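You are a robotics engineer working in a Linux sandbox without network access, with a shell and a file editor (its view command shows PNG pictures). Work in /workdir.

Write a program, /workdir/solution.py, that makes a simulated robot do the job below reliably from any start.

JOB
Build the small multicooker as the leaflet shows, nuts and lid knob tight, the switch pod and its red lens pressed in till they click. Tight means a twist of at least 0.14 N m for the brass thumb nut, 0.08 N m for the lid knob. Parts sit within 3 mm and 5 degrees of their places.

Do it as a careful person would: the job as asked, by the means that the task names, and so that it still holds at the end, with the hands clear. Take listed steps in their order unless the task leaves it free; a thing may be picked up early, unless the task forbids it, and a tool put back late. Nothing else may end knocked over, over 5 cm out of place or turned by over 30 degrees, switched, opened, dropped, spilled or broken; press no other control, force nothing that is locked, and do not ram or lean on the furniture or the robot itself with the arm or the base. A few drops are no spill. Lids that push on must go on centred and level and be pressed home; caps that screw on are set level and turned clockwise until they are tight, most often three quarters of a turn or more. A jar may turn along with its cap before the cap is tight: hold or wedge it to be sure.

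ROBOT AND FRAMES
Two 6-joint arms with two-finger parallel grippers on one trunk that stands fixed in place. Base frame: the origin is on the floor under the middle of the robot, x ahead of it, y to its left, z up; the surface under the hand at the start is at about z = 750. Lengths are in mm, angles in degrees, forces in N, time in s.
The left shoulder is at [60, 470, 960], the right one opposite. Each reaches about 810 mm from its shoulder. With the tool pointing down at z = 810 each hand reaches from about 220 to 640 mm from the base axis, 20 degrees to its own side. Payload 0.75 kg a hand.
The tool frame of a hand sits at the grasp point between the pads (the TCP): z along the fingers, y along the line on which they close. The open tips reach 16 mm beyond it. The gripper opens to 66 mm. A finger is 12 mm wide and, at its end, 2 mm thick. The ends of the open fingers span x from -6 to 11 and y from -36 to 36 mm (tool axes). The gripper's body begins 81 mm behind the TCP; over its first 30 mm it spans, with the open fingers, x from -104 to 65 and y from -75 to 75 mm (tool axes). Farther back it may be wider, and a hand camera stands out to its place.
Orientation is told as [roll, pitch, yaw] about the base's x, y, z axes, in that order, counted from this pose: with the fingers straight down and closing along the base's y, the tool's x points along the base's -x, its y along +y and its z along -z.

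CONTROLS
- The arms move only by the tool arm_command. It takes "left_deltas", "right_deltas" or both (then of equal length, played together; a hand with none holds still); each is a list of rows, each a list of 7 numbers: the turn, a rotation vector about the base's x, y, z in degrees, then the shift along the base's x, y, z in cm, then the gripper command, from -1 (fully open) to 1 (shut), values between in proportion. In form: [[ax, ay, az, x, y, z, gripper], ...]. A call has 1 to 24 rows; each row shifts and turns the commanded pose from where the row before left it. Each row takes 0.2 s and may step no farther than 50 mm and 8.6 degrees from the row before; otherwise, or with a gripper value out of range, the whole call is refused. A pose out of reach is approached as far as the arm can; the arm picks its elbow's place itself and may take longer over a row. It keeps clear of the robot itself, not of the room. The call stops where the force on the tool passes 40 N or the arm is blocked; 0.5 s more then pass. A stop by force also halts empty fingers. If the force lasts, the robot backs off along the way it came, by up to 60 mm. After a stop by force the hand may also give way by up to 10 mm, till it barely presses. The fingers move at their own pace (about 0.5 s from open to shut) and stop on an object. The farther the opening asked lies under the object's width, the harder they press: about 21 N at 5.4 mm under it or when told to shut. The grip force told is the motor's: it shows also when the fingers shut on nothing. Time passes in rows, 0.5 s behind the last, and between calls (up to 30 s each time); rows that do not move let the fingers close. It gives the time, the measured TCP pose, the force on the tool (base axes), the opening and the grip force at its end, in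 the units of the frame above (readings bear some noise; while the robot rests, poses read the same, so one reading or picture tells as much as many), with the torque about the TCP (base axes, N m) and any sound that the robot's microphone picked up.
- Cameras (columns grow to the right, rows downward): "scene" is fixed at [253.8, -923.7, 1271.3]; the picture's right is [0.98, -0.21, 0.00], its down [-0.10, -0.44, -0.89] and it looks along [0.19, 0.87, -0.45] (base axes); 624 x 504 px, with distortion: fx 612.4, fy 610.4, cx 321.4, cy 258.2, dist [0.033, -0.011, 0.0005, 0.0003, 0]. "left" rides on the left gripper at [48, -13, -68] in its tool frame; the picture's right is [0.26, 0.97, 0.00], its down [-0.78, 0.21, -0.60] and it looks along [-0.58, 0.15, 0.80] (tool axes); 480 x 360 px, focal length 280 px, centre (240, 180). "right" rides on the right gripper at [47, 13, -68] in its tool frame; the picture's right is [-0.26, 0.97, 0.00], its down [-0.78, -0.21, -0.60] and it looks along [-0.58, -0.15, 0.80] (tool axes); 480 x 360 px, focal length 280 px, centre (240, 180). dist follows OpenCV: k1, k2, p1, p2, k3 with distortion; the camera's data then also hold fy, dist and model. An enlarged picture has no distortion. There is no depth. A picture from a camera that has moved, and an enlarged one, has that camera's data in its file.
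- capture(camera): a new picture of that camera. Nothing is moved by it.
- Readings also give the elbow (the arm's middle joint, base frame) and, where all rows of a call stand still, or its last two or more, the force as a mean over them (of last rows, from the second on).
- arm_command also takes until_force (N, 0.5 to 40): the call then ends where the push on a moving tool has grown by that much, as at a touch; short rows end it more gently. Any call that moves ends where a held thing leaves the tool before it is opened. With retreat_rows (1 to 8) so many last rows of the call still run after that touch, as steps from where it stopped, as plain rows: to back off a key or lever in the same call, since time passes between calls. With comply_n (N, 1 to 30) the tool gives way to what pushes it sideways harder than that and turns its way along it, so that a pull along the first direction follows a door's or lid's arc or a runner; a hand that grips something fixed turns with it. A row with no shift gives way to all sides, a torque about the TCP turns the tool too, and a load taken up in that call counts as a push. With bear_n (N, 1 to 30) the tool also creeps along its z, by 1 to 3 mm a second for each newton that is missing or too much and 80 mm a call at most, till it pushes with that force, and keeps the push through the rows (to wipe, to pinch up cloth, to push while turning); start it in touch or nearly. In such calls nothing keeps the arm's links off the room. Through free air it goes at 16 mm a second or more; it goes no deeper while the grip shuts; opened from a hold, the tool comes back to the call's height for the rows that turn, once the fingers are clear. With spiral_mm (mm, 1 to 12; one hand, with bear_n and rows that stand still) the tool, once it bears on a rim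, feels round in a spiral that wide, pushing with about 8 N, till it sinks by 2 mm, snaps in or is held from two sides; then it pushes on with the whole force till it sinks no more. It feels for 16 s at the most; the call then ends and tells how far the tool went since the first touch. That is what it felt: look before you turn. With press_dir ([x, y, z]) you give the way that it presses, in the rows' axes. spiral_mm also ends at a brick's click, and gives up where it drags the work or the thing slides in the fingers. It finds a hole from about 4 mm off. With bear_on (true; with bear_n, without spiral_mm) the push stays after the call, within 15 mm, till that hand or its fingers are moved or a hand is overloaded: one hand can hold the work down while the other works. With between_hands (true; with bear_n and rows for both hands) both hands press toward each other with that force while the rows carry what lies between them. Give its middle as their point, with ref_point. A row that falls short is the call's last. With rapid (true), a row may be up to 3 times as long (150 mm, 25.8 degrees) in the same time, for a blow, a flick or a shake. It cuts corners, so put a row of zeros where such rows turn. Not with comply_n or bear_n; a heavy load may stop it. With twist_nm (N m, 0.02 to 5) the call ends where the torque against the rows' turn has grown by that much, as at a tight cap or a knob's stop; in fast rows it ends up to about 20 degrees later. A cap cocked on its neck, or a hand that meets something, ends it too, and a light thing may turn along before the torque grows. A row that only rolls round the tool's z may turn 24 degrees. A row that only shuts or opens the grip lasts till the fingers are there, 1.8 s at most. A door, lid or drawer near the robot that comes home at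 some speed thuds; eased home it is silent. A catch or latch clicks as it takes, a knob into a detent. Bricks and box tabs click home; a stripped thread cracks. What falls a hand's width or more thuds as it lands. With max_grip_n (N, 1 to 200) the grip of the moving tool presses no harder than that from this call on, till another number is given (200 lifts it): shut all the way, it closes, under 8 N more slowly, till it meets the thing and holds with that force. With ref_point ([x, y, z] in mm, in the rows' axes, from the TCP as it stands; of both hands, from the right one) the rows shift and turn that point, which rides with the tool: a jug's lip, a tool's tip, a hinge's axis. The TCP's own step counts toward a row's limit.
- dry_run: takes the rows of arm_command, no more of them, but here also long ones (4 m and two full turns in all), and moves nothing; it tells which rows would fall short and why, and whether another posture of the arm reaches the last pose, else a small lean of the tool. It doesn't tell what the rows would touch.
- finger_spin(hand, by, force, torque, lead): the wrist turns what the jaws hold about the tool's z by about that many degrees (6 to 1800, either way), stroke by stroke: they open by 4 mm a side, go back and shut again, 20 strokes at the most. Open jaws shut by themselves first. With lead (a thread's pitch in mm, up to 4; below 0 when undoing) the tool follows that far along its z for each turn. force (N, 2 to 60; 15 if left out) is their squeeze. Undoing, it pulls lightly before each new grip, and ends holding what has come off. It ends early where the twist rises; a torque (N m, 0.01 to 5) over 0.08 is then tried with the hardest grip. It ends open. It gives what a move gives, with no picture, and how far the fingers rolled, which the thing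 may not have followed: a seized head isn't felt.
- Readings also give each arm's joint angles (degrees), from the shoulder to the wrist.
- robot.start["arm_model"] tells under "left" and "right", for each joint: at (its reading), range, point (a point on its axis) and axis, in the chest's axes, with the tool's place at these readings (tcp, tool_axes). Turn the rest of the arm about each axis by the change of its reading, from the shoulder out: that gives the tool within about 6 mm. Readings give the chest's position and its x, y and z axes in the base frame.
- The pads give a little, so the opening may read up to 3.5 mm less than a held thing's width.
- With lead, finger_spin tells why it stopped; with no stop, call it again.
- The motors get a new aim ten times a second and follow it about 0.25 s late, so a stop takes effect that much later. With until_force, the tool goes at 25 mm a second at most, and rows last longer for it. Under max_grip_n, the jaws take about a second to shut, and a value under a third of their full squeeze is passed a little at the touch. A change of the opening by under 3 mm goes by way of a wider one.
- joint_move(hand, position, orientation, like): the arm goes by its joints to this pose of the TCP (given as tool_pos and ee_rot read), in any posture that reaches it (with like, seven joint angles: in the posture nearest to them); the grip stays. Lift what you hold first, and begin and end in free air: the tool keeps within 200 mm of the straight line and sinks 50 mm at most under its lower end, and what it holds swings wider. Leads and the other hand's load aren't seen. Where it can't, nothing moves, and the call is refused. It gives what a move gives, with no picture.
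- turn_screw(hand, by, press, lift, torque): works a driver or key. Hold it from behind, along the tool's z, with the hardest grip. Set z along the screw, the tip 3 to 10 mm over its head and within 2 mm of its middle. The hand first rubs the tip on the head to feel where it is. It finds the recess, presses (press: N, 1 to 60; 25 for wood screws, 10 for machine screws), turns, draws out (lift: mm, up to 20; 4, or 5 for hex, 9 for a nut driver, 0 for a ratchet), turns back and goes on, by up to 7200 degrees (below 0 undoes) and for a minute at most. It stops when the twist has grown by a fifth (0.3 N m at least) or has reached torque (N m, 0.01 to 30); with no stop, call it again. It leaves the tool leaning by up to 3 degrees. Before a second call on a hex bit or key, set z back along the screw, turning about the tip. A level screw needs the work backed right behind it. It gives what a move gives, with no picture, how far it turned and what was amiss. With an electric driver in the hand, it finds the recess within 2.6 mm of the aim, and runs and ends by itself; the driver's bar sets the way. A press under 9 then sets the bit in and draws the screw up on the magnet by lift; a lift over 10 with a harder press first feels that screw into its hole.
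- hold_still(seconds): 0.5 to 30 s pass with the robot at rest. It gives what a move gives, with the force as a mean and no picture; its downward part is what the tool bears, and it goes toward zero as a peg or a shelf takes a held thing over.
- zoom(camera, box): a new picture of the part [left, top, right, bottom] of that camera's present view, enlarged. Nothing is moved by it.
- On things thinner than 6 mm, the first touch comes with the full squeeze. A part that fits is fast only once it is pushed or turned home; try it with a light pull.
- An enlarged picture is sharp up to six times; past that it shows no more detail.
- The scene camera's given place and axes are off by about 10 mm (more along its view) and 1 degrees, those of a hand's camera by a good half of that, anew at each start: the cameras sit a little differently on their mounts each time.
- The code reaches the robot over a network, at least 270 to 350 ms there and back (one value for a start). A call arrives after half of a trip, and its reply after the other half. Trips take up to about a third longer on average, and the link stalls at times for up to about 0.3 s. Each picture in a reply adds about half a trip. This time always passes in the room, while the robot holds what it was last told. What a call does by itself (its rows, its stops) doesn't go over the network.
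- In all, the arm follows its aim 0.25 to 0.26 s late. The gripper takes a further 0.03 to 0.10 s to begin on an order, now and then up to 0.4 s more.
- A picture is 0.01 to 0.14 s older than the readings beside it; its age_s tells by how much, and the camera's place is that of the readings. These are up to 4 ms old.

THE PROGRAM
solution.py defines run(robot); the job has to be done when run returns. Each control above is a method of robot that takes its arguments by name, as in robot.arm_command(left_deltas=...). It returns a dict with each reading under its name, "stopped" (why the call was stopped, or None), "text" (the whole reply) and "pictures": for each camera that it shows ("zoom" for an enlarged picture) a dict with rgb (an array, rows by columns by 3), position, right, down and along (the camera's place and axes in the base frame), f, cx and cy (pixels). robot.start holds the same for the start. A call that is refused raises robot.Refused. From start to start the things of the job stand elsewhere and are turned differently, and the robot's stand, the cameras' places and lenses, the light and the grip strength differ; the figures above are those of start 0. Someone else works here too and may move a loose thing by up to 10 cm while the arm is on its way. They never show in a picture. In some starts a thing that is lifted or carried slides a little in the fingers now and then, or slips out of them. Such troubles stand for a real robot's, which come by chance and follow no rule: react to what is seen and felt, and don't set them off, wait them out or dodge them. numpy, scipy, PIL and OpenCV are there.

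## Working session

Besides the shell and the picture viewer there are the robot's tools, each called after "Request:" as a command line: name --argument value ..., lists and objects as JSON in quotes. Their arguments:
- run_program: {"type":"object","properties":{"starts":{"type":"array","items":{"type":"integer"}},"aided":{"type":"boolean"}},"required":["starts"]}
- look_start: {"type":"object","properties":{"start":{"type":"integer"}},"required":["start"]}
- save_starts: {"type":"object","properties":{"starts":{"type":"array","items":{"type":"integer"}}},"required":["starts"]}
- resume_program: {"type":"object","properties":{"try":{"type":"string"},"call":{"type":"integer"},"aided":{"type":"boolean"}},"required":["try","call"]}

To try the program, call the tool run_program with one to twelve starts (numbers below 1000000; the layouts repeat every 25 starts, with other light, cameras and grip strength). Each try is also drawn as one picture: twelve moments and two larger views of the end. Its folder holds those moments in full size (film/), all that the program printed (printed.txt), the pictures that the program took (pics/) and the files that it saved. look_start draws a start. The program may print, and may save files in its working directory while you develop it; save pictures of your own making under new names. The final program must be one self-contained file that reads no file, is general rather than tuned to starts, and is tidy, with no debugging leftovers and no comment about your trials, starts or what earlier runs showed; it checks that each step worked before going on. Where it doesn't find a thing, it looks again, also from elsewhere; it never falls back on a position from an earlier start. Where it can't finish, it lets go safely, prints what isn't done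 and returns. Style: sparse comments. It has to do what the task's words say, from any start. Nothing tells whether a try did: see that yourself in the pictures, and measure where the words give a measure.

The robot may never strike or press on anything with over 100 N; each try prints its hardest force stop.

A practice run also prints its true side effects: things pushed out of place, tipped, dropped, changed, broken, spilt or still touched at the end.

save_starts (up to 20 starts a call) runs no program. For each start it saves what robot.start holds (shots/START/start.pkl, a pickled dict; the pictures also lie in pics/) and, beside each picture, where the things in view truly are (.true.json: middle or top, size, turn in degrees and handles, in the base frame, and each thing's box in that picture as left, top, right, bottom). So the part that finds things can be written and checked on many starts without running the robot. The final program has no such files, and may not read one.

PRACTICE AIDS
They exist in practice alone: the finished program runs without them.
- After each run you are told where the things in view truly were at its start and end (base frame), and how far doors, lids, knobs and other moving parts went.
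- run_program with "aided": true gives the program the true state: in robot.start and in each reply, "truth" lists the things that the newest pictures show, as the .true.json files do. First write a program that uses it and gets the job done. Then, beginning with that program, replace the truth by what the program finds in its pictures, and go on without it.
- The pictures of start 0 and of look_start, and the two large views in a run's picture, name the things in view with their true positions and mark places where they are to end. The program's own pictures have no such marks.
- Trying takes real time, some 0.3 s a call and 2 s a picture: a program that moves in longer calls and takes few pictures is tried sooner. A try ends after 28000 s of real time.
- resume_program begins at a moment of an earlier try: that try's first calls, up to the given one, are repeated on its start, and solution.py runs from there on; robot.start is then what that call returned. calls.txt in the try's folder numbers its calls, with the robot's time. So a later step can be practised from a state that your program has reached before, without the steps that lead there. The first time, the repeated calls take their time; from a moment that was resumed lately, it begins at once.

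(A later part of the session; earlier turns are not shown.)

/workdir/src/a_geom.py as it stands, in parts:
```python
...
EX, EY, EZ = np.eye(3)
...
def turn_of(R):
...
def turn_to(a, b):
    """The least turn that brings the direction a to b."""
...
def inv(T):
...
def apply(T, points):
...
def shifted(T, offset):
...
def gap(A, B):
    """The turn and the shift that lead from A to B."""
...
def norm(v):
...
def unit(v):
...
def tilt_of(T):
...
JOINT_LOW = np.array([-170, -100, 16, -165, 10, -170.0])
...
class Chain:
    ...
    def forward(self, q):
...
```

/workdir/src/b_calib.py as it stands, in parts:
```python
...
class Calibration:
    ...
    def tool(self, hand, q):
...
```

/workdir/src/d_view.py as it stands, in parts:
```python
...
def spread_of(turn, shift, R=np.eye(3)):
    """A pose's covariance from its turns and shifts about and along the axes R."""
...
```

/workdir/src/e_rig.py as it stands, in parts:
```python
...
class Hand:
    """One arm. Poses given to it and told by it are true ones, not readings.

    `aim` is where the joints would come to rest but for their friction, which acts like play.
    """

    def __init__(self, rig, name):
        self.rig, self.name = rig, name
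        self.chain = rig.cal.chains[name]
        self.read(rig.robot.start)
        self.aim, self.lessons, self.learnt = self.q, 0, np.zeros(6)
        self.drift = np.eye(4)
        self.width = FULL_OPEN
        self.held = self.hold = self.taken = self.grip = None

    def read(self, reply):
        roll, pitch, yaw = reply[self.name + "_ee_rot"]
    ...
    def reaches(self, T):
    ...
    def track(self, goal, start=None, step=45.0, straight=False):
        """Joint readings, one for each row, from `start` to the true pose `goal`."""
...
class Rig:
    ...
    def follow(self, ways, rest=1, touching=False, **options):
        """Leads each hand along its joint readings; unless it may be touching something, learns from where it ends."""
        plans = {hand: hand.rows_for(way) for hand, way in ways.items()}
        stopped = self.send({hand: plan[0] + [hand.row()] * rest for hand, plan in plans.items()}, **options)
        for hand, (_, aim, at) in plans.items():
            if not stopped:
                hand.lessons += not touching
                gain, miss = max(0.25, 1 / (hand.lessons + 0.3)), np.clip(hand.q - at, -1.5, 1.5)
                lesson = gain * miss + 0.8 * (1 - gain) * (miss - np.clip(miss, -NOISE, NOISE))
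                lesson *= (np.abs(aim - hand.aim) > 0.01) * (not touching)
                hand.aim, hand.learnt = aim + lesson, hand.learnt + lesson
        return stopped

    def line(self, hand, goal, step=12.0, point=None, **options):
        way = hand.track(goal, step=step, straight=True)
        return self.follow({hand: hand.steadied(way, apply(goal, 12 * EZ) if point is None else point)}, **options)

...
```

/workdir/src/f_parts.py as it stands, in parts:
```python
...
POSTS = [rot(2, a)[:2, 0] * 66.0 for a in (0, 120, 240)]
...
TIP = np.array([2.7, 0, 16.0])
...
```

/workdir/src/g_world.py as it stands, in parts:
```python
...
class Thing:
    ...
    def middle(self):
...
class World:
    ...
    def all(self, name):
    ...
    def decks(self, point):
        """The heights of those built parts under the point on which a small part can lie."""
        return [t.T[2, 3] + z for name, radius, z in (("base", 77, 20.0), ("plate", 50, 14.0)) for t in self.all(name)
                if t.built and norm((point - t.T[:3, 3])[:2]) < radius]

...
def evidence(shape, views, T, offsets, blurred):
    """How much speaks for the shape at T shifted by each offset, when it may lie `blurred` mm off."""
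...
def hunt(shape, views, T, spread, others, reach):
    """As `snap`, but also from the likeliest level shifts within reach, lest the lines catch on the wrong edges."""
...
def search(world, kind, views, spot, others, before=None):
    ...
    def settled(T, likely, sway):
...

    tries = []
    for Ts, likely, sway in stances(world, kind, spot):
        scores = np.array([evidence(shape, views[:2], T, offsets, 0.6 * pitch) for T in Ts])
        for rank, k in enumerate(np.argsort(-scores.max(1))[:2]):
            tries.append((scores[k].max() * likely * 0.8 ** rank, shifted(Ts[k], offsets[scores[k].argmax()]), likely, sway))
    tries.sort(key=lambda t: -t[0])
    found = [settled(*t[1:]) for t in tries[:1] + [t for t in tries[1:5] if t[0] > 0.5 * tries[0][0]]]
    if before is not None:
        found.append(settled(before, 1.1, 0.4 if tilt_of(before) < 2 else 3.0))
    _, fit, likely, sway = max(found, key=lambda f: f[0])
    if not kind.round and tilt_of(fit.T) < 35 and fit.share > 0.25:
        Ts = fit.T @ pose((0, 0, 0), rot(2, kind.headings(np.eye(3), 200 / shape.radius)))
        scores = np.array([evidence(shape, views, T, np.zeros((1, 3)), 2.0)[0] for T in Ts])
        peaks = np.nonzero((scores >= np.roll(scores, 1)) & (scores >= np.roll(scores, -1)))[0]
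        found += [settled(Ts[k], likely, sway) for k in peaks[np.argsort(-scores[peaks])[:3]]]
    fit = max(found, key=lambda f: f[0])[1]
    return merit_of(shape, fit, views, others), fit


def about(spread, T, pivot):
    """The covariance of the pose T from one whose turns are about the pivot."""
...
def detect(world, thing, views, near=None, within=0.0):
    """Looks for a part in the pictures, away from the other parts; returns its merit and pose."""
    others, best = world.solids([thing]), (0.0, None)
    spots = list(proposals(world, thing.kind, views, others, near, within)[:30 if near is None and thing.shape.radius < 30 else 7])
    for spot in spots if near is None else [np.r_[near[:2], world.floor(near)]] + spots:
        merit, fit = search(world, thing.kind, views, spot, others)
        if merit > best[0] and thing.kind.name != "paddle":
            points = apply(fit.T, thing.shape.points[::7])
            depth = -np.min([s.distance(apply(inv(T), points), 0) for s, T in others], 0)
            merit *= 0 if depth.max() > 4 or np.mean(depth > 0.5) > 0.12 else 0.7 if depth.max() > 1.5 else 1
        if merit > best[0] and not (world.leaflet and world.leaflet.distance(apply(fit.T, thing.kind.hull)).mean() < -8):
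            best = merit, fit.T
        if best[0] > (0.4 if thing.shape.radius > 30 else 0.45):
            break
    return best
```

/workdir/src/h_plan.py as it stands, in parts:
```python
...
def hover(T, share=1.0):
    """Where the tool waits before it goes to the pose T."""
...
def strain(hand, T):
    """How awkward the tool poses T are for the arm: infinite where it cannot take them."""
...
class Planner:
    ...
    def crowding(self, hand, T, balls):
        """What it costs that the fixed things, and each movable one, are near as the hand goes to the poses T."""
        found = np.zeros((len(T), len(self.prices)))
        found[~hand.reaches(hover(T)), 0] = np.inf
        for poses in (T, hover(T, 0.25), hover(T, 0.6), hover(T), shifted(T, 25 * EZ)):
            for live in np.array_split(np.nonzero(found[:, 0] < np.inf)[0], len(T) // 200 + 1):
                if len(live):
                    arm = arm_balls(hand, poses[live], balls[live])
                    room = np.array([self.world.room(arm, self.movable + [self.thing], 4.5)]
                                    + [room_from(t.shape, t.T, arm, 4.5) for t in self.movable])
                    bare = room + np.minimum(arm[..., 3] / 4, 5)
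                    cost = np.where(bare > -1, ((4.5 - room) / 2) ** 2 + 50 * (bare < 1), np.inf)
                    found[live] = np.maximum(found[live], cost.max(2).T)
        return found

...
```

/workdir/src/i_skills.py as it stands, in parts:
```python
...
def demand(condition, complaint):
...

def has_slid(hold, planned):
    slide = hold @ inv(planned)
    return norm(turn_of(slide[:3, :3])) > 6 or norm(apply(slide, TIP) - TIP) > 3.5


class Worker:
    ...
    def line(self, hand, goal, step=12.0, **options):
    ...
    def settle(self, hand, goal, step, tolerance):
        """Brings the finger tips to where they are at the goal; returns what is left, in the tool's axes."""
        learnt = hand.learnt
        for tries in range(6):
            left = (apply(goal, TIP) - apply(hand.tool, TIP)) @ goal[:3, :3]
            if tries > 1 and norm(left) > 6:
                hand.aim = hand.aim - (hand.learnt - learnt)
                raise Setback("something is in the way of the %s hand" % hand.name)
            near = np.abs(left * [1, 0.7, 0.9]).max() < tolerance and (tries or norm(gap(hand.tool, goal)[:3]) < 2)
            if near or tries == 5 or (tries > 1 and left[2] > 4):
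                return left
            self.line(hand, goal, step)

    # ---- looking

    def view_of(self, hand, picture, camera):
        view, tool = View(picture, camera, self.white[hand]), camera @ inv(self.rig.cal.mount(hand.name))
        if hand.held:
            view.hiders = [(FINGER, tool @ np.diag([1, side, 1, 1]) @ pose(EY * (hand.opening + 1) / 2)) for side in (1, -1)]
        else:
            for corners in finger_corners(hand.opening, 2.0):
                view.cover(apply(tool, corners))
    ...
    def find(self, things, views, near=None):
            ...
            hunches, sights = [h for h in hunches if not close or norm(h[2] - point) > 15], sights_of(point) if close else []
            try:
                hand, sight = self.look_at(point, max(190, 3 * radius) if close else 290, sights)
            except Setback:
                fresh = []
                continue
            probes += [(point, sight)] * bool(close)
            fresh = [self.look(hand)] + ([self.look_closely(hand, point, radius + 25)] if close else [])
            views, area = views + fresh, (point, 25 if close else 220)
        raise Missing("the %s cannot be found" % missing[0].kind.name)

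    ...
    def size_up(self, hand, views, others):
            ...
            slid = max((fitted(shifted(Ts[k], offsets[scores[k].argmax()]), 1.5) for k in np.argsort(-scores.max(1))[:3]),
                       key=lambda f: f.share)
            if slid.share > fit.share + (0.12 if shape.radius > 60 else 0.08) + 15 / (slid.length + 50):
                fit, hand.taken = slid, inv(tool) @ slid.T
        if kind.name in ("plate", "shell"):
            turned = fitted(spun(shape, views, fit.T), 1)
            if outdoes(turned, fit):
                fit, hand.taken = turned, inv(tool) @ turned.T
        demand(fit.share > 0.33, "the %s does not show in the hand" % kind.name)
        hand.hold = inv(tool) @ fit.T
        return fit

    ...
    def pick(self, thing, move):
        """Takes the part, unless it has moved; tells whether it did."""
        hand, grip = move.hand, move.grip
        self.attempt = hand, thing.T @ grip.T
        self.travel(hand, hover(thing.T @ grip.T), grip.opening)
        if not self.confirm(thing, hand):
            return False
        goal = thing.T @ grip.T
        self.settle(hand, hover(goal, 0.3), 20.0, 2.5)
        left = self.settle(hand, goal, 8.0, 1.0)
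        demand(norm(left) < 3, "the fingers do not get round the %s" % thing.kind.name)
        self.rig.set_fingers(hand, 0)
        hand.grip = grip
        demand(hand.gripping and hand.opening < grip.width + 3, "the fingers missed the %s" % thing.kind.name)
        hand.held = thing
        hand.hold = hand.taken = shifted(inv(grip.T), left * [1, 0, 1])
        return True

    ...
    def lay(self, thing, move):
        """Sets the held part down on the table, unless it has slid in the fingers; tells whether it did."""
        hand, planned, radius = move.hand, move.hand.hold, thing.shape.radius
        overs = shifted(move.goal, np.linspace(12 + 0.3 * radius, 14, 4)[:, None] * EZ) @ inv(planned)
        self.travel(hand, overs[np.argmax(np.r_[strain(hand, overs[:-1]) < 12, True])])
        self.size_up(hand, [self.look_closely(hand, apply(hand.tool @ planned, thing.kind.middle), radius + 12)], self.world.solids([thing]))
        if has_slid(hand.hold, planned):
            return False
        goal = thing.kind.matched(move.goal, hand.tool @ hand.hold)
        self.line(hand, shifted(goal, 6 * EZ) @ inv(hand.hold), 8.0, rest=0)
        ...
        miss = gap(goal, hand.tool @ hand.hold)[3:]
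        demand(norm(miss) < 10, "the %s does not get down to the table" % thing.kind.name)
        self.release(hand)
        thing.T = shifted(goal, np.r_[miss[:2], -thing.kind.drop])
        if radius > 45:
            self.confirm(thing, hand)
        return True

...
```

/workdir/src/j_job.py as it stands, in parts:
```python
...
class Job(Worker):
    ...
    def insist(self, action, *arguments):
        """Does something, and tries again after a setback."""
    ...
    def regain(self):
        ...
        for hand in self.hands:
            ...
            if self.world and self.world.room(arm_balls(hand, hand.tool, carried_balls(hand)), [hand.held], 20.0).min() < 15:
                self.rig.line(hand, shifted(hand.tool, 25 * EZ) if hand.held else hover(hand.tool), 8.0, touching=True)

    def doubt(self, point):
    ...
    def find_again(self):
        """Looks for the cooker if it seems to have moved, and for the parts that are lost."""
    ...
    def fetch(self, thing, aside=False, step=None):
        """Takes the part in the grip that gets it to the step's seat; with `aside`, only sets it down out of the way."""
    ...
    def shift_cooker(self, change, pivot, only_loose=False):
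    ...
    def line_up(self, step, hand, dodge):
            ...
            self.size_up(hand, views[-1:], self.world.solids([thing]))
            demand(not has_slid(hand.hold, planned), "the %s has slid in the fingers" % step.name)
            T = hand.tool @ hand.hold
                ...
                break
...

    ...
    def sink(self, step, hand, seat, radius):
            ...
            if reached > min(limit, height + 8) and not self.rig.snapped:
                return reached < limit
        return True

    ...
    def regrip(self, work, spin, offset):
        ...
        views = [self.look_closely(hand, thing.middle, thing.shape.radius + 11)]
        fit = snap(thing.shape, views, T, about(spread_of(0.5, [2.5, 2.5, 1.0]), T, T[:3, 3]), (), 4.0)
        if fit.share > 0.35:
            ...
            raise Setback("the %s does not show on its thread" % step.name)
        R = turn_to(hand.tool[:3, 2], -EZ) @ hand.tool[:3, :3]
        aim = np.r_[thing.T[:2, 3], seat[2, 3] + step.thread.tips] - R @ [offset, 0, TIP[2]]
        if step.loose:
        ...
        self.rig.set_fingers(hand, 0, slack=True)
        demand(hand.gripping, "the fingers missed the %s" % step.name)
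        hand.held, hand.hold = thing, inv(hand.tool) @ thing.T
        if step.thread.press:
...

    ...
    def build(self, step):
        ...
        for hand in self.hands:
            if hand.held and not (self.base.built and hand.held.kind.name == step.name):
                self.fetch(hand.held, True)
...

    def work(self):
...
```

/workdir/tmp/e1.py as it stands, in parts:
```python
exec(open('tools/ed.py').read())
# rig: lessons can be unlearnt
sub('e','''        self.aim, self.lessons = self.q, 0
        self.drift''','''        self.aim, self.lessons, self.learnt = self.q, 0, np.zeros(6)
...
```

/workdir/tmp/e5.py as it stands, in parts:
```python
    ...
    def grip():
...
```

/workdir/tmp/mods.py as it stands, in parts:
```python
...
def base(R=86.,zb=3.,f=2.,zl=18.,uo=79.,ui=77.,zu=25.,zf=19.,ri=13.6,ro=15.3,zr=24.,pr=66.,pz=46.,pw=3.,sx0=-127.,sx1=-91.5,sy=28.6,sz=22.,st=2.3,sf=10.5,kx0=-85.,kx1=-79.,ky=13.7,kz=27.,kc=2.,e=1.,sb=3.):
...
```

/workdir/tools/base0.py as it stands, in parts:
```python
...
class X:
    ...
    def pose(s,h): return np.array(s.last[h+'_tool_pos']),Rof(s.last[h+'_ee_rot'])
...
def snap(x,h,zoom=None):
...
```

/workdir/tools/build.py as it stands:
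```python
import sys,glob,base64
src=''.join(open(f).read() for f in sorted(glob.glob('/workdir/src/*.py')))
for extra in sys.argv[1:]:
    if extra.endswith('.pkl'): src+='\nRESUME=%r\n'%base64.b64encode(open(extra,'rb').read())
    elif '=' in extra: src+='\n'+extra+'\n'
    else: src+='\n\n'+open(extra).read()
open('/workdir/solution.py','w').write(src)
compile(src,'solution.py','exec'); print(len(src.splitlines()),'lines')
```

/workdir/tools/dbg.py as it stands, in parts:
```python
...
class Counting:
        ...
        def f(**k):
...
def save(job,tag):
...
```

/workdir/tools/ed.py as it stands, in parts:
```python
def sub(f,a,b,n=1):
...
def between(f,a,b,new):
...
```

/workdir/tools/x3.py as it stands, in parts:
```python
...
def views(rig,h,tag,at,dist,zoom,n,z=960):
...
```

```bash
cd /workdir; sed -n 701,716p runs/047_start12/trace.txt | cut -c1-150; grep -ah "of 57.2" runs/04[57]_start*/trace.txt | awk '{printf "%s ",$5}'; echo; sed -n 1,40p src/f_parts.py | cut -c1-170; sed -n 1,32p runs/047_start21/trace.txt | cut -c1-100; cat runs/047_start21/printed.txt | tail -3; ls shots
```

```text
 863 PICK cup right [ 763. -292.  761.] tilt 50 -> [ 413. -482.  750.] tilt 45
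 864 travel right [ 727. -318.  815.] err [-0.   0.1 -0.3  0.8 -4.9  3.1]
 866   search 0.41 share 0.58
 866 confirm cup False [  3.1   5.7 -89.   -9.2 -27.4  -3.7] tilt 90 drift [0. 0. 0. 0. 0. 0.]
 866 picked False open 45.3 of 36.0
 866 ## Setback: no hand can take the cup to its place
 866 ===== cup t=1739 cpu=192 wall=3695
 867 travel right [ 646. -363.  919.] err [ 0.3  0.3 -0.2 -1.   2.7 -0.7]
 870 travel right [ 728. -300.  861.] err [-0.2 -0.3 -0.1  0.7  3.6  3.8]
 872 found [('cup', 763, -292, 762, 94)]
 872 PICK cup right [ 763. -292.  762.] tilt 49 -> [ 413. -482.  750.] tilt 45
 874 travel right [ 727. -318.  817.] err [ 0.4 -0.3  0.5 -1.5 -0.2 -4.8]
 876   search 0.34 share 0.57
 876 confirm cup False [ -4.9  -0.6  90.6 -30.2   2.1  -3.9] tilt 90 drift [0. 0. 0. 0. 0. 0.]
 876 picked False open 45.0 of 36.0
 876 ## Setback: no hand can take the cup to its place
56.9 56.9 56.9 59.1 57.0 57.2 56.7 57.0 57.0 56.9 57.0 56.7 56.8 56.7 57.0 59.2 56.9 57.0 57.0 56.9 56.8 57.1 


# ---------------------------------------------------------------- the parts
# Each shape stands on z = 0 as it does in the cooker; the pod's side is toward -x.

POSTS = [rot(2, a)[:2, 0] * 66.0 for a in (0, 120, 240)]


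def mirrored(points):
    return [(x, side * y, z) for x, y, z in points for side in (1, -1)]


BASE = Shape(
    Turned(GREEN, [(77.0, 3.9), (86.0, 3.9, 1), (86.0, 19.9, 1), (78.8, 19.9), (78.8, 25.9), (77.0, 25.9)]),
    Turned(STEEL, [(0, 0), (60, 0), (60, 3.9), (77.0, 3.9), (77.0, 20.0), (15.5, 20.0), (15.5, 25.0), (13.6, 25.0), (13.6, 20.0), (0, 20.0)]),
    *[Turned(STEEL, [(0, 20.0), (3, 20.0), (3, 45.8), (1.8, 47.0), (0, 47.0)], at) for at in POSTS],
    *walls(GREEN, (-125.6, -90.4), (-28.6, 28.6), (11.1, 21.1), 1.9),
    box(GREEN, (-128.2, -80), (-31.2, 31.2), (4.7, 11.1)),
    Block(GREEN, mirrored([(x, y, z) for x in (-86.5, -78.9) for y, z in ((14.8, 18.9), (14.8, 22.9), (12.0, 27.0))])))
SPACER = Shape(Turned(PALE, [(4.6, 0), (7.95, 0), (7.95, 14), (4.6, 14), (3.6, 13), (3.6, 1)]))
SPRING = Shape(Turned(STEEL, [(9.7, 0), (11.9, 0), (11.9, 15.8), (9.7, 15.8)]))
PLATE = Shape(
    Turned(STEEL, [(19.3, 0), (50.0, 0, 2), (50.0, 14.0, 1), (19.3, 14.0, 0.8)]),
    *[Turned(STEEL, [(3.8, 0), (9.2, 0), (9.2, 5.0), (3.8, 5.0)], at) for at in POSTS],
    *[box(STEEL, (46, 61), (-7.7, 7.7), (0, 4.9), turn) for turn in (0, 120, 240)])
NUT = Shape(Turned(BRASS, [(4.3, 0), (9.1, 0), (9.85, 2.5), (9.85, 15.5), (9.1, 18), (4.3, 18), (3.3, 17.4), (3.3, 0.6)]))
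THERMOSTAT = Shape(Turned(BRASS, [(0, 12.0), (16.0, 12.0), (16.0, 23.0, 1), (0, 23.0)]),
                   Turned(DARK, [(0, 0), (6.3, 0), (7.8, 1.5), (7.8, 12.0), (0, 12.0)]))
SHELL = Shape(
    Turned(PALE, [(81.4, 0), (85.0, 0), (85.0, 80.0), (81.4, 80.0)]),
    Turned(GREEN, [(74.6, 77.8), (81.5, 77.8), (81.5, 80.0), (85.25, 80.0), (85.25, 88), (74.6, 88)]),
    *walls(GREEN, (-21.8, 21.8), (86.0, 117.6), (30.8, 46.0), 2), box(GREEN, (-21.8, 21.8), (83, 117.9), (28.0, 30.8)),
    *walls(GREEN, (-31.7, 31.7), (-113.6, -90.1), (30.8, 46.0), 2), box(GREEN, (-31.7, 31.7), (-113.9, -83), (28.0, 30.8)))
POD = Shape(box(PALE, (-13.85, 13.85), (-24.9, 24.9), (0, 39.4)),
            Turned(PALE, [(8.4, 39.4), (10.05, 39.4), (10.05, 45.9), (8.4, 45.9)]),
            box(GREEN, (-20.7, -13.85), (-11.9, 11.9), (17.2, 22.8)))
LENS = Shape(Turned(RED, [(0, 0), (6.95, 0, 0.7), (6.95, 14.0), (6.45, 16.7), (4.95, 18.95), (2.7, 20.45), (0, 21)]))
POT = Shape(Turned(DARK, [(0, 0), (34.0, 0), (43.0, 4), (50.2, 11), (56.8, 23), (64.5, 39), (69.9, 57), (71.4, 76.3), (68.4, 76.3),
                          (66.9, 57), (61.6, 40), (54, 24), (47.6, 13), (41, 6.6), (33, 3), (0, 3)]))
LID = Shape(Turned(STEEL, [(0, 0), (66.9, 0), (66.9, 7.0), (75.1, 7.0), (75.1, 9.0), (45.2, 18.0), (11.0, 21.2),
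  25 travel right [229. -72. 866.] err [ 0.1  0.   0.  -0.1  4.  -1.5]
  27   detect nut 0.00 None
  28 travel right [529. -93. 911.] err [ 0.3  0.1 -0.3  0.4 -4.4  2.1]
  29   detect nut 0.20 [616. -13. 763.]
  30 travel right [530. -64. 886.] err [ 0.2 -0.2  0.5 -4.9  2.2  1.3]
  32   detect nut 0.15 [591. -29. 770.]
  33 travel right [ 303. -592.  958.] err [ 0.1 -0.1 -0.3  3.  -1.7 -0.4]
  34   detect nut 0.26 [ 379. -504.  774.]
  35 travel right [ 361. -491.  878.] err [-0.  -0.2 -0.1  0.1  0.9 -3.3]
  37   detect nut 0.08 [ 384. -506.  773.]
  38 travel right [ 277. -437.  962.] err [-0.  -0.5 -0.1  4.3 -0.9 -0.5]
  39   detect nut 0.27 [ 254. -261.  772.]
  40 travel right [ 234. -255.  878.] err [-0.3  0.6 -0.1 -0.7 -0.8 -2.1]
  42   detect nut 0.13 [ 262. -264.  771.]
  44 travel left [183. 342. 956.] err [-0.1 -0.5  0.7  0.5 -2.   0.6]
  45   detect nut 0.26 [254. 232. 777.]
  46 travel left [243. 252. 880.] err [ 0.3  0.3  0.1  3.3 -1.8 -1.2]
  48   detect nut 0.09 [262. 232. 771.]
  50 travel right [ 192. -224.  958.] err [-0.4  0.5  0.1  2.3 -0.  -1.3]
  51   detect nut 0.24 [ 264. -297.  765.]
  52 travel right [ 248. -311.  874.] err [-0.2 -0.  -0.2 -1.6  0.5 -1.5]
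  54   detect nut 0.16 [ 266. -300.  760.]
  56 travel left [267. 432. 961.] err [-0.2  0.7 -0.2 -1.2  1.5 -4.5]
  57   detect nut 0.20 [421. 384. 770.]
  58 travel left [393. 378. 875.] err [-0.1 -0.3 -0.  -1.  -0.2  1.5]
  60   detect nut 0.25 [403. 353. 772.]
  61 travel left [375. 365. 876.] err [ 0.  -0.4 -0.2 -0.1  0.4  2.2]
  63   detect nut 0.21 [403. 353. 771.]
  65 travel right [ 592. -622.  947.] err [ 0.2 -0.4  0.  -1.2  0.7 -0.7]
  66   detect nut 0.19 [ 528. -502.  772.]
  67 travel right [ 503. -496.  878.] err [ 0.1  0.1  0.2 -2.1  1.8 -3.2]
0
1
10
11
2
3
4
5
6
7
8
9
```

```bash
cd /workdir; for a in "14 50 66" "17 48 60" "18 136 148" "22 58 90"; do set -- $a; awk -v a=$2 -v b=$3 '$1>=a && $1<=b' runs/047_start$1/trace.txt | grep -a "size_up\|picked\|##\|lined\|PICK" | cut -c1-110; echo; done; awk '$1>=770 && $1<=800' runs/047_start22/trace.txt | grep -av "detect" | cut -c1-120 | head -40
```

```text
  51 picked True open 22.2 of 23.6
  54   size_up 0.69 len 1149 [ 0.3  0.3 -0.1 -1.3  0.  -2.3] open 22.2
  56   size_up 0.59 len 1258 [ 1.3 -8.1 -0.4 -2.3 -0.1 -1.6] open 22.2
  56 ## Setback: the spring has slid in the fingers
  60   size_up 0.80 len 1160 [-0.   0.2  0.  -1.3  0.  -2.3] open 22.2
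  60 ## Setback: the spring has slid in the fingers
  64   size_up 0.85 len 1151 [ 0.1  0.2 -0.  -1.2  0.  -2.3] open 22.2
  66   size_up 0.82 len 1151 [ 0.1  0.2 -0.1 -1.2  0.  -2.3] open 22.2
  66 lined up [-0.1  0.4  0.  -1.2 -0.8  7.7]

  51 picked True open 23.0 of 23.6
  54   size_up 0.63 len 1593 [-0.8 -6.6 -0.3 -0.8  0.4 -3.8] open 23.0
  54 ## Setback: the spring has slid in the fingers
  56   size_up 0.73 len 1361 [-0.5 -6.6 -0.2 -0.5  0.4 -4. ] open 23.0

 136   size_up 0.59 len 943 [ 0.3 -1.  -0.2 -1.  -1.1  2.3] open 21.7
 136 lined up [ 0.1  0.3 -0.   2.1  1.2  9.2]
 142   size_up 0.78 len 926 [ 0.8 -6.   0.4 -4.  -0.8  6.1] open 21.7
 142 ## Setback: the spring has slid in the fingers
 146   size_up 0.78 len 974 [ 0.8 -5.9  0.4 -3.6 -0.8  5.8] open 21.7
 148   size_up 0.73 len 966 [ 0.7 -6.   0.5 -3.7 -0.8  5.9] open 21.7
 148 lined up [ 0.1  0.1 -0.  -0.  -0.   6.8]

  61 picked True open 21.9 of 23.6
  64   size_up 0.54 len 999 [-0.2 -3.4  0.2 -0.6 -0.2  3.8] open 22.0
  64 ## Setback: the spring has slid in the fingers
  68   size_up 0.55 len 1037 [-1.1 -3.1  0.7 -0.6  0.2  3.9] open 22.0
  70   size_up 0.71 len 1029 [ 0.4  1.2 -0.2  0.4 -0.3  2.5] open 22.0
  72   size_up 0.69 len 1015 [ 0.6  1.5 -0.3  0.5 -0.4  2.3] open 22.0
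  74   size_up 0.72 len 1014 [ 0.5  1.5 -0.2  0.4 -0.4  2.3] open 22.0
  74 lined up [-0.2 -0.1  0.  -0.7  0.3  7.3]
  83   size_up 0.67 len 1015 [ 0.4  2.3 -0.1  1.9 -0.5  3.3] open 21.8
  85   size_up 0.56 len 1019 [-0.9 -5.4  0.5 -1.   0.   3.7] open 21.8
  85 ## Setback: the spring has slid in the fingers
  88   size_up 0.72 len 932 [ 0.5  2.4 -0.1  2.  -0.5  3.4] open 21.8
  90   size_up 0.69 len 924 [ 0.4  2.5 -0.1  2.3 -0.5  3.5] open 21.8

 770 travel right [290. -88. 888.] err [-0.2  0.3  0.  -1.  -2.1 -4.4]
 774   settle [0.1 0.8 0.4] 2
 775   touch [ 0.1  0.1 -0.3 -0.5 -0.  -0.8] F [-0.5, -0.8, 1.1]
 783   touch [ 0.4 -0.3 -0.1  2.4  0.2  0.9] F [0.6, -0.5, -2.2]
 784 PRESSED lens False
 784 ## Setback: the lens does not click
 784 ===== lens t=1540 cpu=235 wall=3315
 784 PICK lens left [292. -89. 826.] tilt 15 -> seat tilt 15
 787 travel left [281. -83. 900.] err [-0.3  0.3 -0.2 -5.9 -2.8 -1.1]
 789   search 0.63 share 0.82
 789 confirm lens True [-0.2  0.1 -0.  -0.5  0.3 -0.1] tilt 0 drift [-0.  -0.1  0.   0.2 -0.5 -0.2]
 790   settle [ 1.7 -3.2 -1.5] 1
 792   settle [ 0.7 -0.6 -0.7] 2
 793 picked True open 12.5 of 14.0
 794 SOUND 'pop, pop'
 794 travel left [292. -88. 858.] err [ 0.3  0.3 -0.1 -1.2  0.3 -0.8]
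 796   size_up 0.83 len 309 [ 0.3  0.8 -0.1  0.3 -0.2 -0.7] open 12.5
 796   cooker 0.48/0.50 len 4532 [0.7 0.1 1.  0. ]
 796   parent 0.63 len 2257 [ 0.2  0.3 -0.6  1.1 -1.1 -0.2]
 798   size_up 0.85 len 322 [ 0.4  1.1 -0.1  0.4 -0.3 -0.7] open 12.5
 798   parent 0.71 len 1430 [ 0.3  0.4 -0.2 -0.7  0.2 -0.4]
 798 lined up [-0.2  0.4  0.   0.8 -1.1 10. ]
 799   touch [-0.   0.1  0.1  1.6  0.3  2.6] F [1.1, -1.9, 1.5]
```

```bash
cd /workdir; awk '$1>=700 && $1<=840' runs/047_start22/trace.txt | grep -a "SOUND\|PRESS\|=====\|gauge\|touch\|##\|built" | cut -c1-100 | head -60; grep -ah "SOUND" runs/047_start*/trace.txt | cut -c6- | sort | uniq -c
```

```text
 701   touch [-0.1 -0.3  0.   1.9 -0.2  0.8] F [0.4, -0.6, -3.7]
 719   touch [-0.6 -0.6  0.   3.   0.   3.2] F [-6.3, -0.1, 1.3]
 721   touch [-0.4 -0.2 -0.1  1.8  0.3 -0.4] F [0.7, -0.3, -2.2]
 735   touch [ 0.1 -0.3 -0.   0.7  0.9  1.6] F [-2.8, -2.4, 3.1]
 736   touch [ 0.2 -0.3  0.1 -0.2 -0.4 -1.4] F [-0.6, -0.1, 0.7]
 738   touch [ 0.1  0.3  0.1  0.6  0.8 -0.2] F [0.6, 0.4, -1.1]
 746 SOUND 'snap'
 746   touch [ 0.2 -0.1 -0.2 -0.4 -0.9  0.2] F [0.2, 0.7, 4.5]
 747   touch [-0.1 -0.2  0.1 -1.1 -0.8  0.4] F [0.5, -0.3, -2.8]
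 748 PRESSED pod True
 750 built pod 
 750 ===== lens t=1478 cpu=230 wall=3205
 763   touch [-0.3  0.2 -0.2  0.7 -0.6 -1.6] F [0.0, 0.2, 3.6]
 765   gauge [ 0.5 -0.3  1.7]
 767   touch [-0.1  0.   0.1  0.7  0.1 -2.5] F [-0.1, 0.5, -2.4]
 775   touch [ 0.1  0.1 -0.3 -0.5 -0.  -0.8] F [-0.5, -0.8, 1.1]
 783   touch [ 0.4 -0.3 -0.1  2.4  0.2  0.9] F [0.6, -0.5, -2.2]
 784 PRESSED lens False
 784 ## Setback: the lens does not click
 784 ===== lens t=1540 cpu=235 wall=3315
 794 SOUND 'pop, pop'
 799   touch [-0.   0.1  0.1  1.6  0.3  2.6] F [1.1, -1.9, 1.5]
 801   gauge [1.5 0.1 5.4]
 811   touch [-0.1 -0.1  0.   1.   0.5  2.2] F [2.6, -6.2, -1.2]
 813   gauge [-0.4  0.1  4.9]
 815   touch [ 0.5  0.4  0.1  0.5  1.5 -1.9] F [0.8, -1.7, -1.9]
 822   touch [-0.3  0.3 -0.2 -0.  -0.7  1.9] F [0.0, -3.3, 2.3]
 823 SOUND 'snap'
 824   touch [ 0.8  0.4  0.  -1.2  2.3 -5.4] F [2.7, -6.2, -2.1]
 825 PRESSED pod True
 831   touch [-0.4  0.3 -0.3 -0.1 -0.9  1.8] F [-0.1, -0.8, 1.4]
 834 SOUND 'snap'
 835   touch [-0.1  0.1  0.2  0.7 -0.1 -1.5] F [2.8, -7.2, -1.8]
 836 PRESSED lens True
 838 built lens 
 838 ===== pot t=1614 cpu=244 wall=3469
      1 SOUND 'pop, pop'
     15 SOUND 'snap'
      1 SOUND 'snap, pop'
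```

```bash
cd /workdir; rm -rf tmp/src_h; cp -r src tmp/src_h; cat tools/ed.py; python - <<'E'
exec(open('tools/ed.py').read())
# rig
sub('e',"self.aim, self.lessons, self.learnt = self.q, 0, np.zeros(6)","self.aim, self.lessons = self.q, 0")
sub('e',"        self.held = self.hold = self.taken = self.grip = None\n","        self.held = self.hold = self.taken = self.grip = None\n        self.sure, self.slides = True, 0\n")
sub('e','''    `aim` is where the joints would come to rest but for their friction, which acts like play.
''','''    `aim` is where the joints would come to rest but for their friction, which acts like play.
    `hold` is the held part's pose in the tool's frame; the hand is not `sure` of it where a picture does not bear it out.
''')
sub('e',"""                gain, miss = max(0.25, 1 / (hand.lessons + 0.3)), np.clip(hand.q - at, -1.5, 1.5)
""","""                gain = max(0.25, 1 / (hand.lessons + 0.3))
                miss = (hand.q - at) * 14 / max(14, norm(gap(hand.chain.forward(at), hand.chain.forward(hand.q))))
""")
sub('e',"""                lesson *= (np.abs(aim - hand.aim) > 0.01) * (not touching)
                hand.aim, hand.learnt = aim + lesson, hand.learnt + lesson
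""","""                hand.aim = aim + lesson * (np.abs(aim - hand.aim) > 0.01) * (not touching)
""")
sub('e',"""        way = hand.track(goal, step=step, straight=True)
        return""","""        \"\"\"Goes straight toward the goal, as far as the elbow stays bent.\"\"\"
        way = hand.track(goal, step=step, straight=True)
        way = way[:max(1, np.argmax(np.r_[way[:, 2] < min(JOINT_LOW[2] + 0.5, hand.q[2]), True]))]
        return""")
# world
sub('g','''        return [t.T[2, 3] + z for name, radius, z in (("base", 77, 20.0), ("plate", 50, 14.0)) for t in self.all(name)
                if t.built and norm((point - t.T[:3, 3])[:2]) < radius]''','''        decks = [("base", (0, 0, 20.0), 77), ("plate", (0, 0, 14.0), 50)] + [("plate", (*post, 11.0), 14) for post in POSTS]
        return [t.T[2, 3] + at[2] for name, at, radius in decks for t in self.all(name)
                if t.built and norm((point - apply(t.T, at))[:2]) < radius]''')
sub('g','''    if before is not None:
        found.append(settled(before, 1.1, 0.4 if tilt_of(before) < 2 else 3.0))
''','''    if before is not None:
        moved = shifted(before, offsets[evidence(shape, views[:2], before, offsets, 0.6 * pitch).argmax()])
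        found += [settled(T, likely, 0.4 if tilt_of(before) < 2 else 3.0) for T, likely in ((before, 1.15), (moved, 1.1))]
''')
sub('g','''            merit *= 0 if depth.max() > 4 or np.mean(depth > 0.5) > 0.12 else 0.7 if depth.max() > 1.5 else 1
''','''            clash = depth.max() > 4 or np.mean(depth > 0.5) > 0.12 or np.median(depth) > -1.5
            merit *= 0 if clash else 0.7 if depth.max() > 1.5 else 1
''')
# plan
sub('h','''        found[~hand.reaches(hover(T)), 0] = np.inf
''','''        found[:, 0] = strain(hand, hover(T)) / 5
''')
# skills
sub('i','''def has_slid(hold, planned):
    slide = hold @ inv(planned)
    return norm(turn_of(slide[:3, :3])) > 6 or norm(apply(slide, TIP) - TIP) > 3.5
''','''def has_slid(hand, planned):
    """Whether the part has slid so far in the fingers that a new plan is needed; each time, that takes more."""
    slide = hand.hold @ inv(planned)
    slid = max(norm(turn_of(slide[:3, :3])) / 6, norm(apply(slide, TIP) - TIP) / 3.5) > 1 + hand.slides ** 2 / 2
    hand.slides += int(slid)
    return slid
''')
between('i','        learnt = hand.learnt\n','    # ---- looking','''        left = np.zeros(3)
        for tries in range(9):
            before, left = left, (apply(goal, TIP) - apply(hand.tool, TIP)) @ goal[:3, :3]
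            stuck = min(norm(left), before @ unit(left)) if tries > 1 else 0
            demand(stuck < 6, "something is in the way of the %s hand" % hand.name)
            near = np.abs(left * [1, 0.7, 0.9]).max() < tolerance + 0.2 * max(tries - 1, 0)
            if (near and (tries or norm(gap(hand.tool, goal)[:3]) < 2)) or tries == 8 or stuck > 4:
                return left
            self.line(hand, goal, step)

''')
sub('i','''        demand(fit.share > 0.33, "the %s does not show in the hand" % kind.name)
        hand.hold = inv(tool) @ fit.T
''','''        hand.sure = fit.share > 0.33
        hand.hold = inv(tool) @ fit.T if hand.sure else hand.hold
''')
sub('i','''        demand(norm(left) < 3, "the fingers do''','''        demand(norm(left) < 3.3, "the fingers do''')
sub('i','''hand.opening < grip.width + 3, "the fingers missed the %s" % thing.kind.name)
        hand.held = thing
''','''hand.opening < 1.06 * grip.width + 2.5, "the fingers missed the %s" % thing.kind.name)
        hand.held, hand.sure, hand.slides = thing, True, 0
''')
sub('i',"if has_slid(hand.hold, planned):","if has_slid(hand, planned):")
sub('i','''demand(norm(miss) < 10, "the %s''','''demand(norm(miss) < (10 if hand.sure else 20), "the %s''')
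sub('i',"        if radius > 45:\n","        if radius > 45 or not hand.sure:\n")
# job
sub('j','''            demand(not has_slid(hand.hold, planned), "the %s has''','''            demand(hand.sure and not has_slid(hand, planned), "the %s has''')
sub('j','''                return reached < limit
''','''                return reached < max(limit, (step.entry + step.free + 1) / 2)
''')
sub('j','''            if hand.held and not (self.base.built and hand.held.kind.name == step.name):''','''            if hand.held and not (self.base.built and hand.held.kind.name == step.name and hand.sure and hand.slides < 3):''')
sub('j','''                self.rig.line(hand, shifted(hand.tool, 25 * EZ) if hand.held else hover(hand.tool), 8.0, touching=True)
''','''                goal = shifted(hand.tool, 25 * EZ) if hand.held else hover(hand.tool)
                for _ in range(3):
                    self.rig.line(hand, goal, 8.0, touching=True)
                    if norm(gap(goal, hand.tool)) < 6:
                        break
                    hand.aim, hand.lessons = hand.q, 0
''')
between('j',"        fit = snap(thing.shape, views, T, about(spread_of(0.5, [2.5, 2.5, 1.0])","        R = turn_to(hand.tool[:3, 2], -EZ) @ hand.tool[:3, :3]\n        aim",'''        fit = snap(thing.shape, views, T, spread_of(0.5, [2.5, 2.5, 1.0]), (), 4.0)
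        if fit.share < 0.52:
            fit = max(fit, hunt(thing.shape, views, T, spread_of(0.5, [6, 6, 1.0]), (), 10.0), key=lambda f: f.share)
        if fit.share > 0.35:
            self.shift_cooker(gap(T, fit.T) * [0, 0, 0, 1, 1, 0], T[:3, 3], step.loose)
            thing.T = pose(np.r_[fit.T[:2, 3], T[2, 3]])
            work.caught |= work.left < 360 * (step.thread.turns - 1.2)
''')
sub('j','''        demand(hand.gripping, "the fingers missed the %s" % step.name)
''','''        if not (hand.gripping or work.caught or fit.share > 0.35):
            self.screwing = None
        demand(hand.gripping, "the fingers missed the %s" % step.name)
''')
E
diff tmp/src_h/i_skills.py src/i_skills.py | head -40; sed -n '/def distance/,/return/p' src/c_solids.py | tail -14; for a in "17 400 420" "23 305 325"; do set -- $a; awk -v a=$2 -v b=$3 '$1>=a && $1<=b' runs/047_start$1/trace.txt | cut -c1-110; echo; done; grep -a "regrip 0.[1-4]" runs/047_start*/trace.txt | cut -c1-130
```

```text
def sub(f,a,b,n=1):
    f=f if '/' in f else __import__('glob').glob('/workdir/src/'+f+'_*.py')[0]
    s=open(f).read(); assert s.count(a)>=1,(f,a); open(f,'w').write(s.replace(a,b,n))
def between(f,a,b,new):
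    f=f if '/' in f else __import__('glob').glob('/workdir/src/'+f+'_*.py')[0]
    s=open(f).read(); i=s.index(a); j=s.index(b,i) if b else len(s); open(f,'w').write(s[:i]+new+s[j:])
20,22c20,25
< def has_slid(hold, planned):
<     slide = hold @ inv(planned)
<     return norm(turn_of(slide[:3, :3])) > 6 or norm(apply(slide, TIP) - TIP) > 3.5
---
> def has_slid(hand, planned):
>     """Whether the part has slid so far in the fingers that a new plan is needed; each time, that takes more."""
>     slide = hand.hold @ inv(planned)
>     slid = max(norm(turn_of(slide[:3, :3])) / 6, norm(apply(slide, TIP) - TIP) / 3.5) > 1 + hand.slides ** 2 / 2
>     hand.slides += int(slid)
>     return slid
58,65c61,67
<         learnt = hand.learnt
<         for tries in range(6):
<             left = (apply(goal, TIP) - apply(hand.tool, TIP)) @ goal[:3, :3]
<             if tries > 1 and norm(left) > 6:
<                 hand.aim = hand.aim - (hand.learnt - learnt)
<                 raise Setback("something is in the way of the %s hand" % hand.name)
<             near = np.abs(left * [1, 0.7, 0.9]).max() < tolerance and (tries or norm(gap(hand.tool, goal)[:3]) < 2)
<             if near or tries == 5 or (tries > 1 and left[2] > 4):
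---
>         left = np.zeros(3)
>         for tries in range(9):
>             before, left = left, (apply(goal, TIP) - apply(hand.tool, TIP)) @ goal[:3, :3]
>             stuck = min(norm(left), before @ unit(left)) if tries > 1 else 0
>             demand(stuck < 6, "something is in the way of the %s hand" % hand.name)
>             near = np.abs(left * [1, 0.7, 0.9]).max() < tolerance + 0.2 * max(tries - 1, 0)
>             if (near and (tries or norm(gap(hand.tool, goal)[:3]) < 2)) or tries == 8 or stuck > 4:
238,239c240,241
<         demand(fit.share > 0.33, "the %s does not show in the hand" % kind.name)
<         hand.hold = inv(tool) @ fit.T
---
>         hand.sure = fit.share > 0.33
>         hand.hold = inv(tool) @ fit.T if hand.sure else hand.hold
254c256
<         demand(norm(left) < 3, "the fingers do not get round the %s" % thing.kind.name)
---
>         demand(norm(left) < 3.3, "the fingers do not get round the %s" % thing.kind.name)
257,258c259,260
<         demand(hand.gripping and hand.opening < grip.width + 3, "the fingers missed the %s" % thing.kind.name)
        crossings = ((z < 0) != (z < dz)) & (r < dr * z / np.where(dz == 0, 1, dz))
        return np.where(crossings.sum(1) % 2, -nearest, nearest)
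    def distance(self, points):
        outside = norm(np.maximum(np.maximum(self.low - points, points - self.high), 0))
        height = (points @ self.planes[:, :3].T + self.planes[:, 3]).max(1)
        return np.where(outside > 0, np.maximum(outside, height), height)
    def distance(self, points, within=np.inf):
        """Signed distances of the points; those over `within` may be told as that."""
        found = np.zeros(len(points)) + within
        for piece in self.pieces:
            near = np.nonzero(norm(points - piece.centre) < piece.radius + within)[0]
            if len(near):
                found[near] = np.minimum(found[near], piece.distance(points[near]))
        return found
 400 PICK nut left [291. -20. 771.] tilt 0 -> seat tilt 0
 402 travel left [291. -20. 848.] err [ 0.  -0.  -0.9 -1.3 -1.5  0.2]
 404   search 0.44 share 0.74
 404 confirm nut True [-0.1  0.4 -0.   0.1 -0.1 -0. ] tilt 0 drift [-0.1  0.1  0.   0.2 -0.7  0.6]
 406   settle [-0.3 -1.3 -0.6] 2
 408   settle [-0.4  0.3 -0.6] 2
 409 ## Setback: the fingers missed the nut
 411   touch [ 0.  -0.   0.1  0.  -1.4 -0.3] F [0.3, 0.0, -3.3]
 411 ===== nut t=821 cpu=122 wall=2155
 411 PICK nut left [292. -21. 771.] tilt 0 -> seat tilt 0
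 413 travel left [292. -20. 848.] err [0.4 0.2 0.4 0.  0.7 0.2]
 415   search 0.00 share 0.19
 415   detect nut 0.13 [263. -10. 773.]
 416 travel left [361.  42. 968.] err [ 0.1  0.1  0.1  0.4 -3.1  0.6]
 417 found [('nut', 302, 47, 771, 0)]
 417 confirm nut False [  0.1  -0.4 -14.9  10.8  67.1  -0.1] tilt 0 drift [-0.2 -0.1  0.1  0.5 -0.5  0.4]
 417 picked False open 66.0 of 19.6
 417 PICK nut left [302.  47. 771.] tilt 0 -> seat tilt 0
 418 travel left [302.  47. 848.] err [ 0.1 -0.1 -0.1 -2.  -0.5 -0.2]
 420   search 0.62 share 0.74
 420 confirm nut True [-0.4  0.5  0.  -0.2 -0.1 -0.1] tilt 1 drift [-0.2 -0.   0.   0.2 -0.7  0.5]

 306   settle [-0.8 -0.2  0.5] 0
 307 regrip 0.71 h 0.4 z 0.3 moved [0.3 1.3] in hand [-1.5  0.  27.9] 18.8 t 867
 308 STOPPED arm_command stopped in row 6 (left hand): the torque grew by the amount asked; the commanded pose
 308   roll -159->-111 tw -0.13 open 17.9 F [1.2, -0.9, -0.3]
 313   settle [0.4 3.  5.1] 2
 314 ## Setback: the fingers missed the nut
 316   touch [ 0.4  0.6 -0.  -1.9  1.7 -4.7] F [-0.5, -0.3, -2.8]
 316 ===== nut t=887 cpu=135 wall=2093
 317 travel left [477.  97. 862.] err [ 0.8 -0.   0.1 -1.6  3.4 -5.7]
 318   cooker 0.27/0.74 len 2454 [-0.6  9.2 -0.1  0. ]
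 325   settle [ 0.1 -0.4 -0. ] 4

runs/047_start17/trace.txt: 745 regrip 0.48 h 0.1 z 0.3 moved [ 0.1 -0.6] in hand [ 2.4 -1.  32.1] 32.5 t 1469
runs/047_start18/trace.txt: 346 regrip 0.10 h 0.2 z 0.0 moved [0. 0.] in hand [ 2.9  2.1 26.9] 18.4 t 958
runs/047_start18/trace.txt: 352 regrip 0.11 h 0.2 z 0.3 moved [0. 0.] in hand [ 1.5  2.9 26.5] 18.3 t 970
runs/047_start18/trace.txt: 466 regrip 0.16 h 0.3 z 0.2 moved [0. 0.] in hand [ 1.7 -1.2 26.3] 18.1 t 1271
runs/047_start22/trace.txt: 531 regrip 0.32 h 1.6 z 1.4 moved [0. 0.] in hand [ 1.   0.7 25.7] 18.3 t 1040
runs/047_start23/trace.txt: 903 regrip 0.49 h 0.9 z 0.9 moved [ 0.1 -0.2] in hand [-1.6  0.8 30.6] 32.5 t 2610
```

```bash
cd /workdir; python - <<'E'
exec(open('tools/ed.py').read())
sub('g','''            clash = depth.max() > 4 or np.mean(depth > 0.5) > 0.12 or np.median(depth) > -1.5
            merit *= 0 if clash else''','''            twin = any(s is thing.shape and norm(apply(T, s.centre) - apply(fit.T, s.centre)) < 10 for s, T in others)
            merit *= 0 if twin or depth.max() > 4 or np.mean(depth > 0.5) > 0.12 else''')
sub('i',"views, area = views + fresh, (point","views, area = views[-9:] + fresh, (point")
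E
grep -a site runs/047_start12/trace.txt runs/047_start16/trace.txt; cat > tmp/sc1.py <<'E'
def main(job):
    job.insist(job.survey); job.site=job.base.T; job.base.built=True; save(job,'surveyed')
    W=job.world; cup=W.all('cup')[0]
    if cup.middle[0]>740 and tilt_of(cup.T)>45:
        job.site=shifted(job.site,[-60,-200,0]); job.insist(lambda:(job.find_again(),job.fetch(cup,True)))
    elif norm(W.all('lid')[0].middle[:2]-[371,-471])<25 or norm(W.all('shell')[0].middle[:2]-[585,282])<15:
        for t in W.all('spacer'):
            if t.middle[1]>50: job.insist(job.fetch,t,True)
E
python tools/build.py tools/dbg.py CAP=480 STRICT=2 tmp/sc1.py; timeout 300 python tools/tele.py 3
```

```text
runs/047_start12/trace.txt: 110 site [ 474.  -147.3  762. ] -23.3 origin [545.3  28.2 762. ]
runs/047_start16/trace.txt:  97 site [ 464.9 -179.6  762. ] 1.5 origin [506.7 -20.2 762. ]
2846 lines
== start 3 ok origin [445.  29.] site [385.  89.] 0 missing [] 20s
   nut:l(t45>45 e65>106)>[303. 369.] pot:r(t9>8 e81>56 sk9) 28
```

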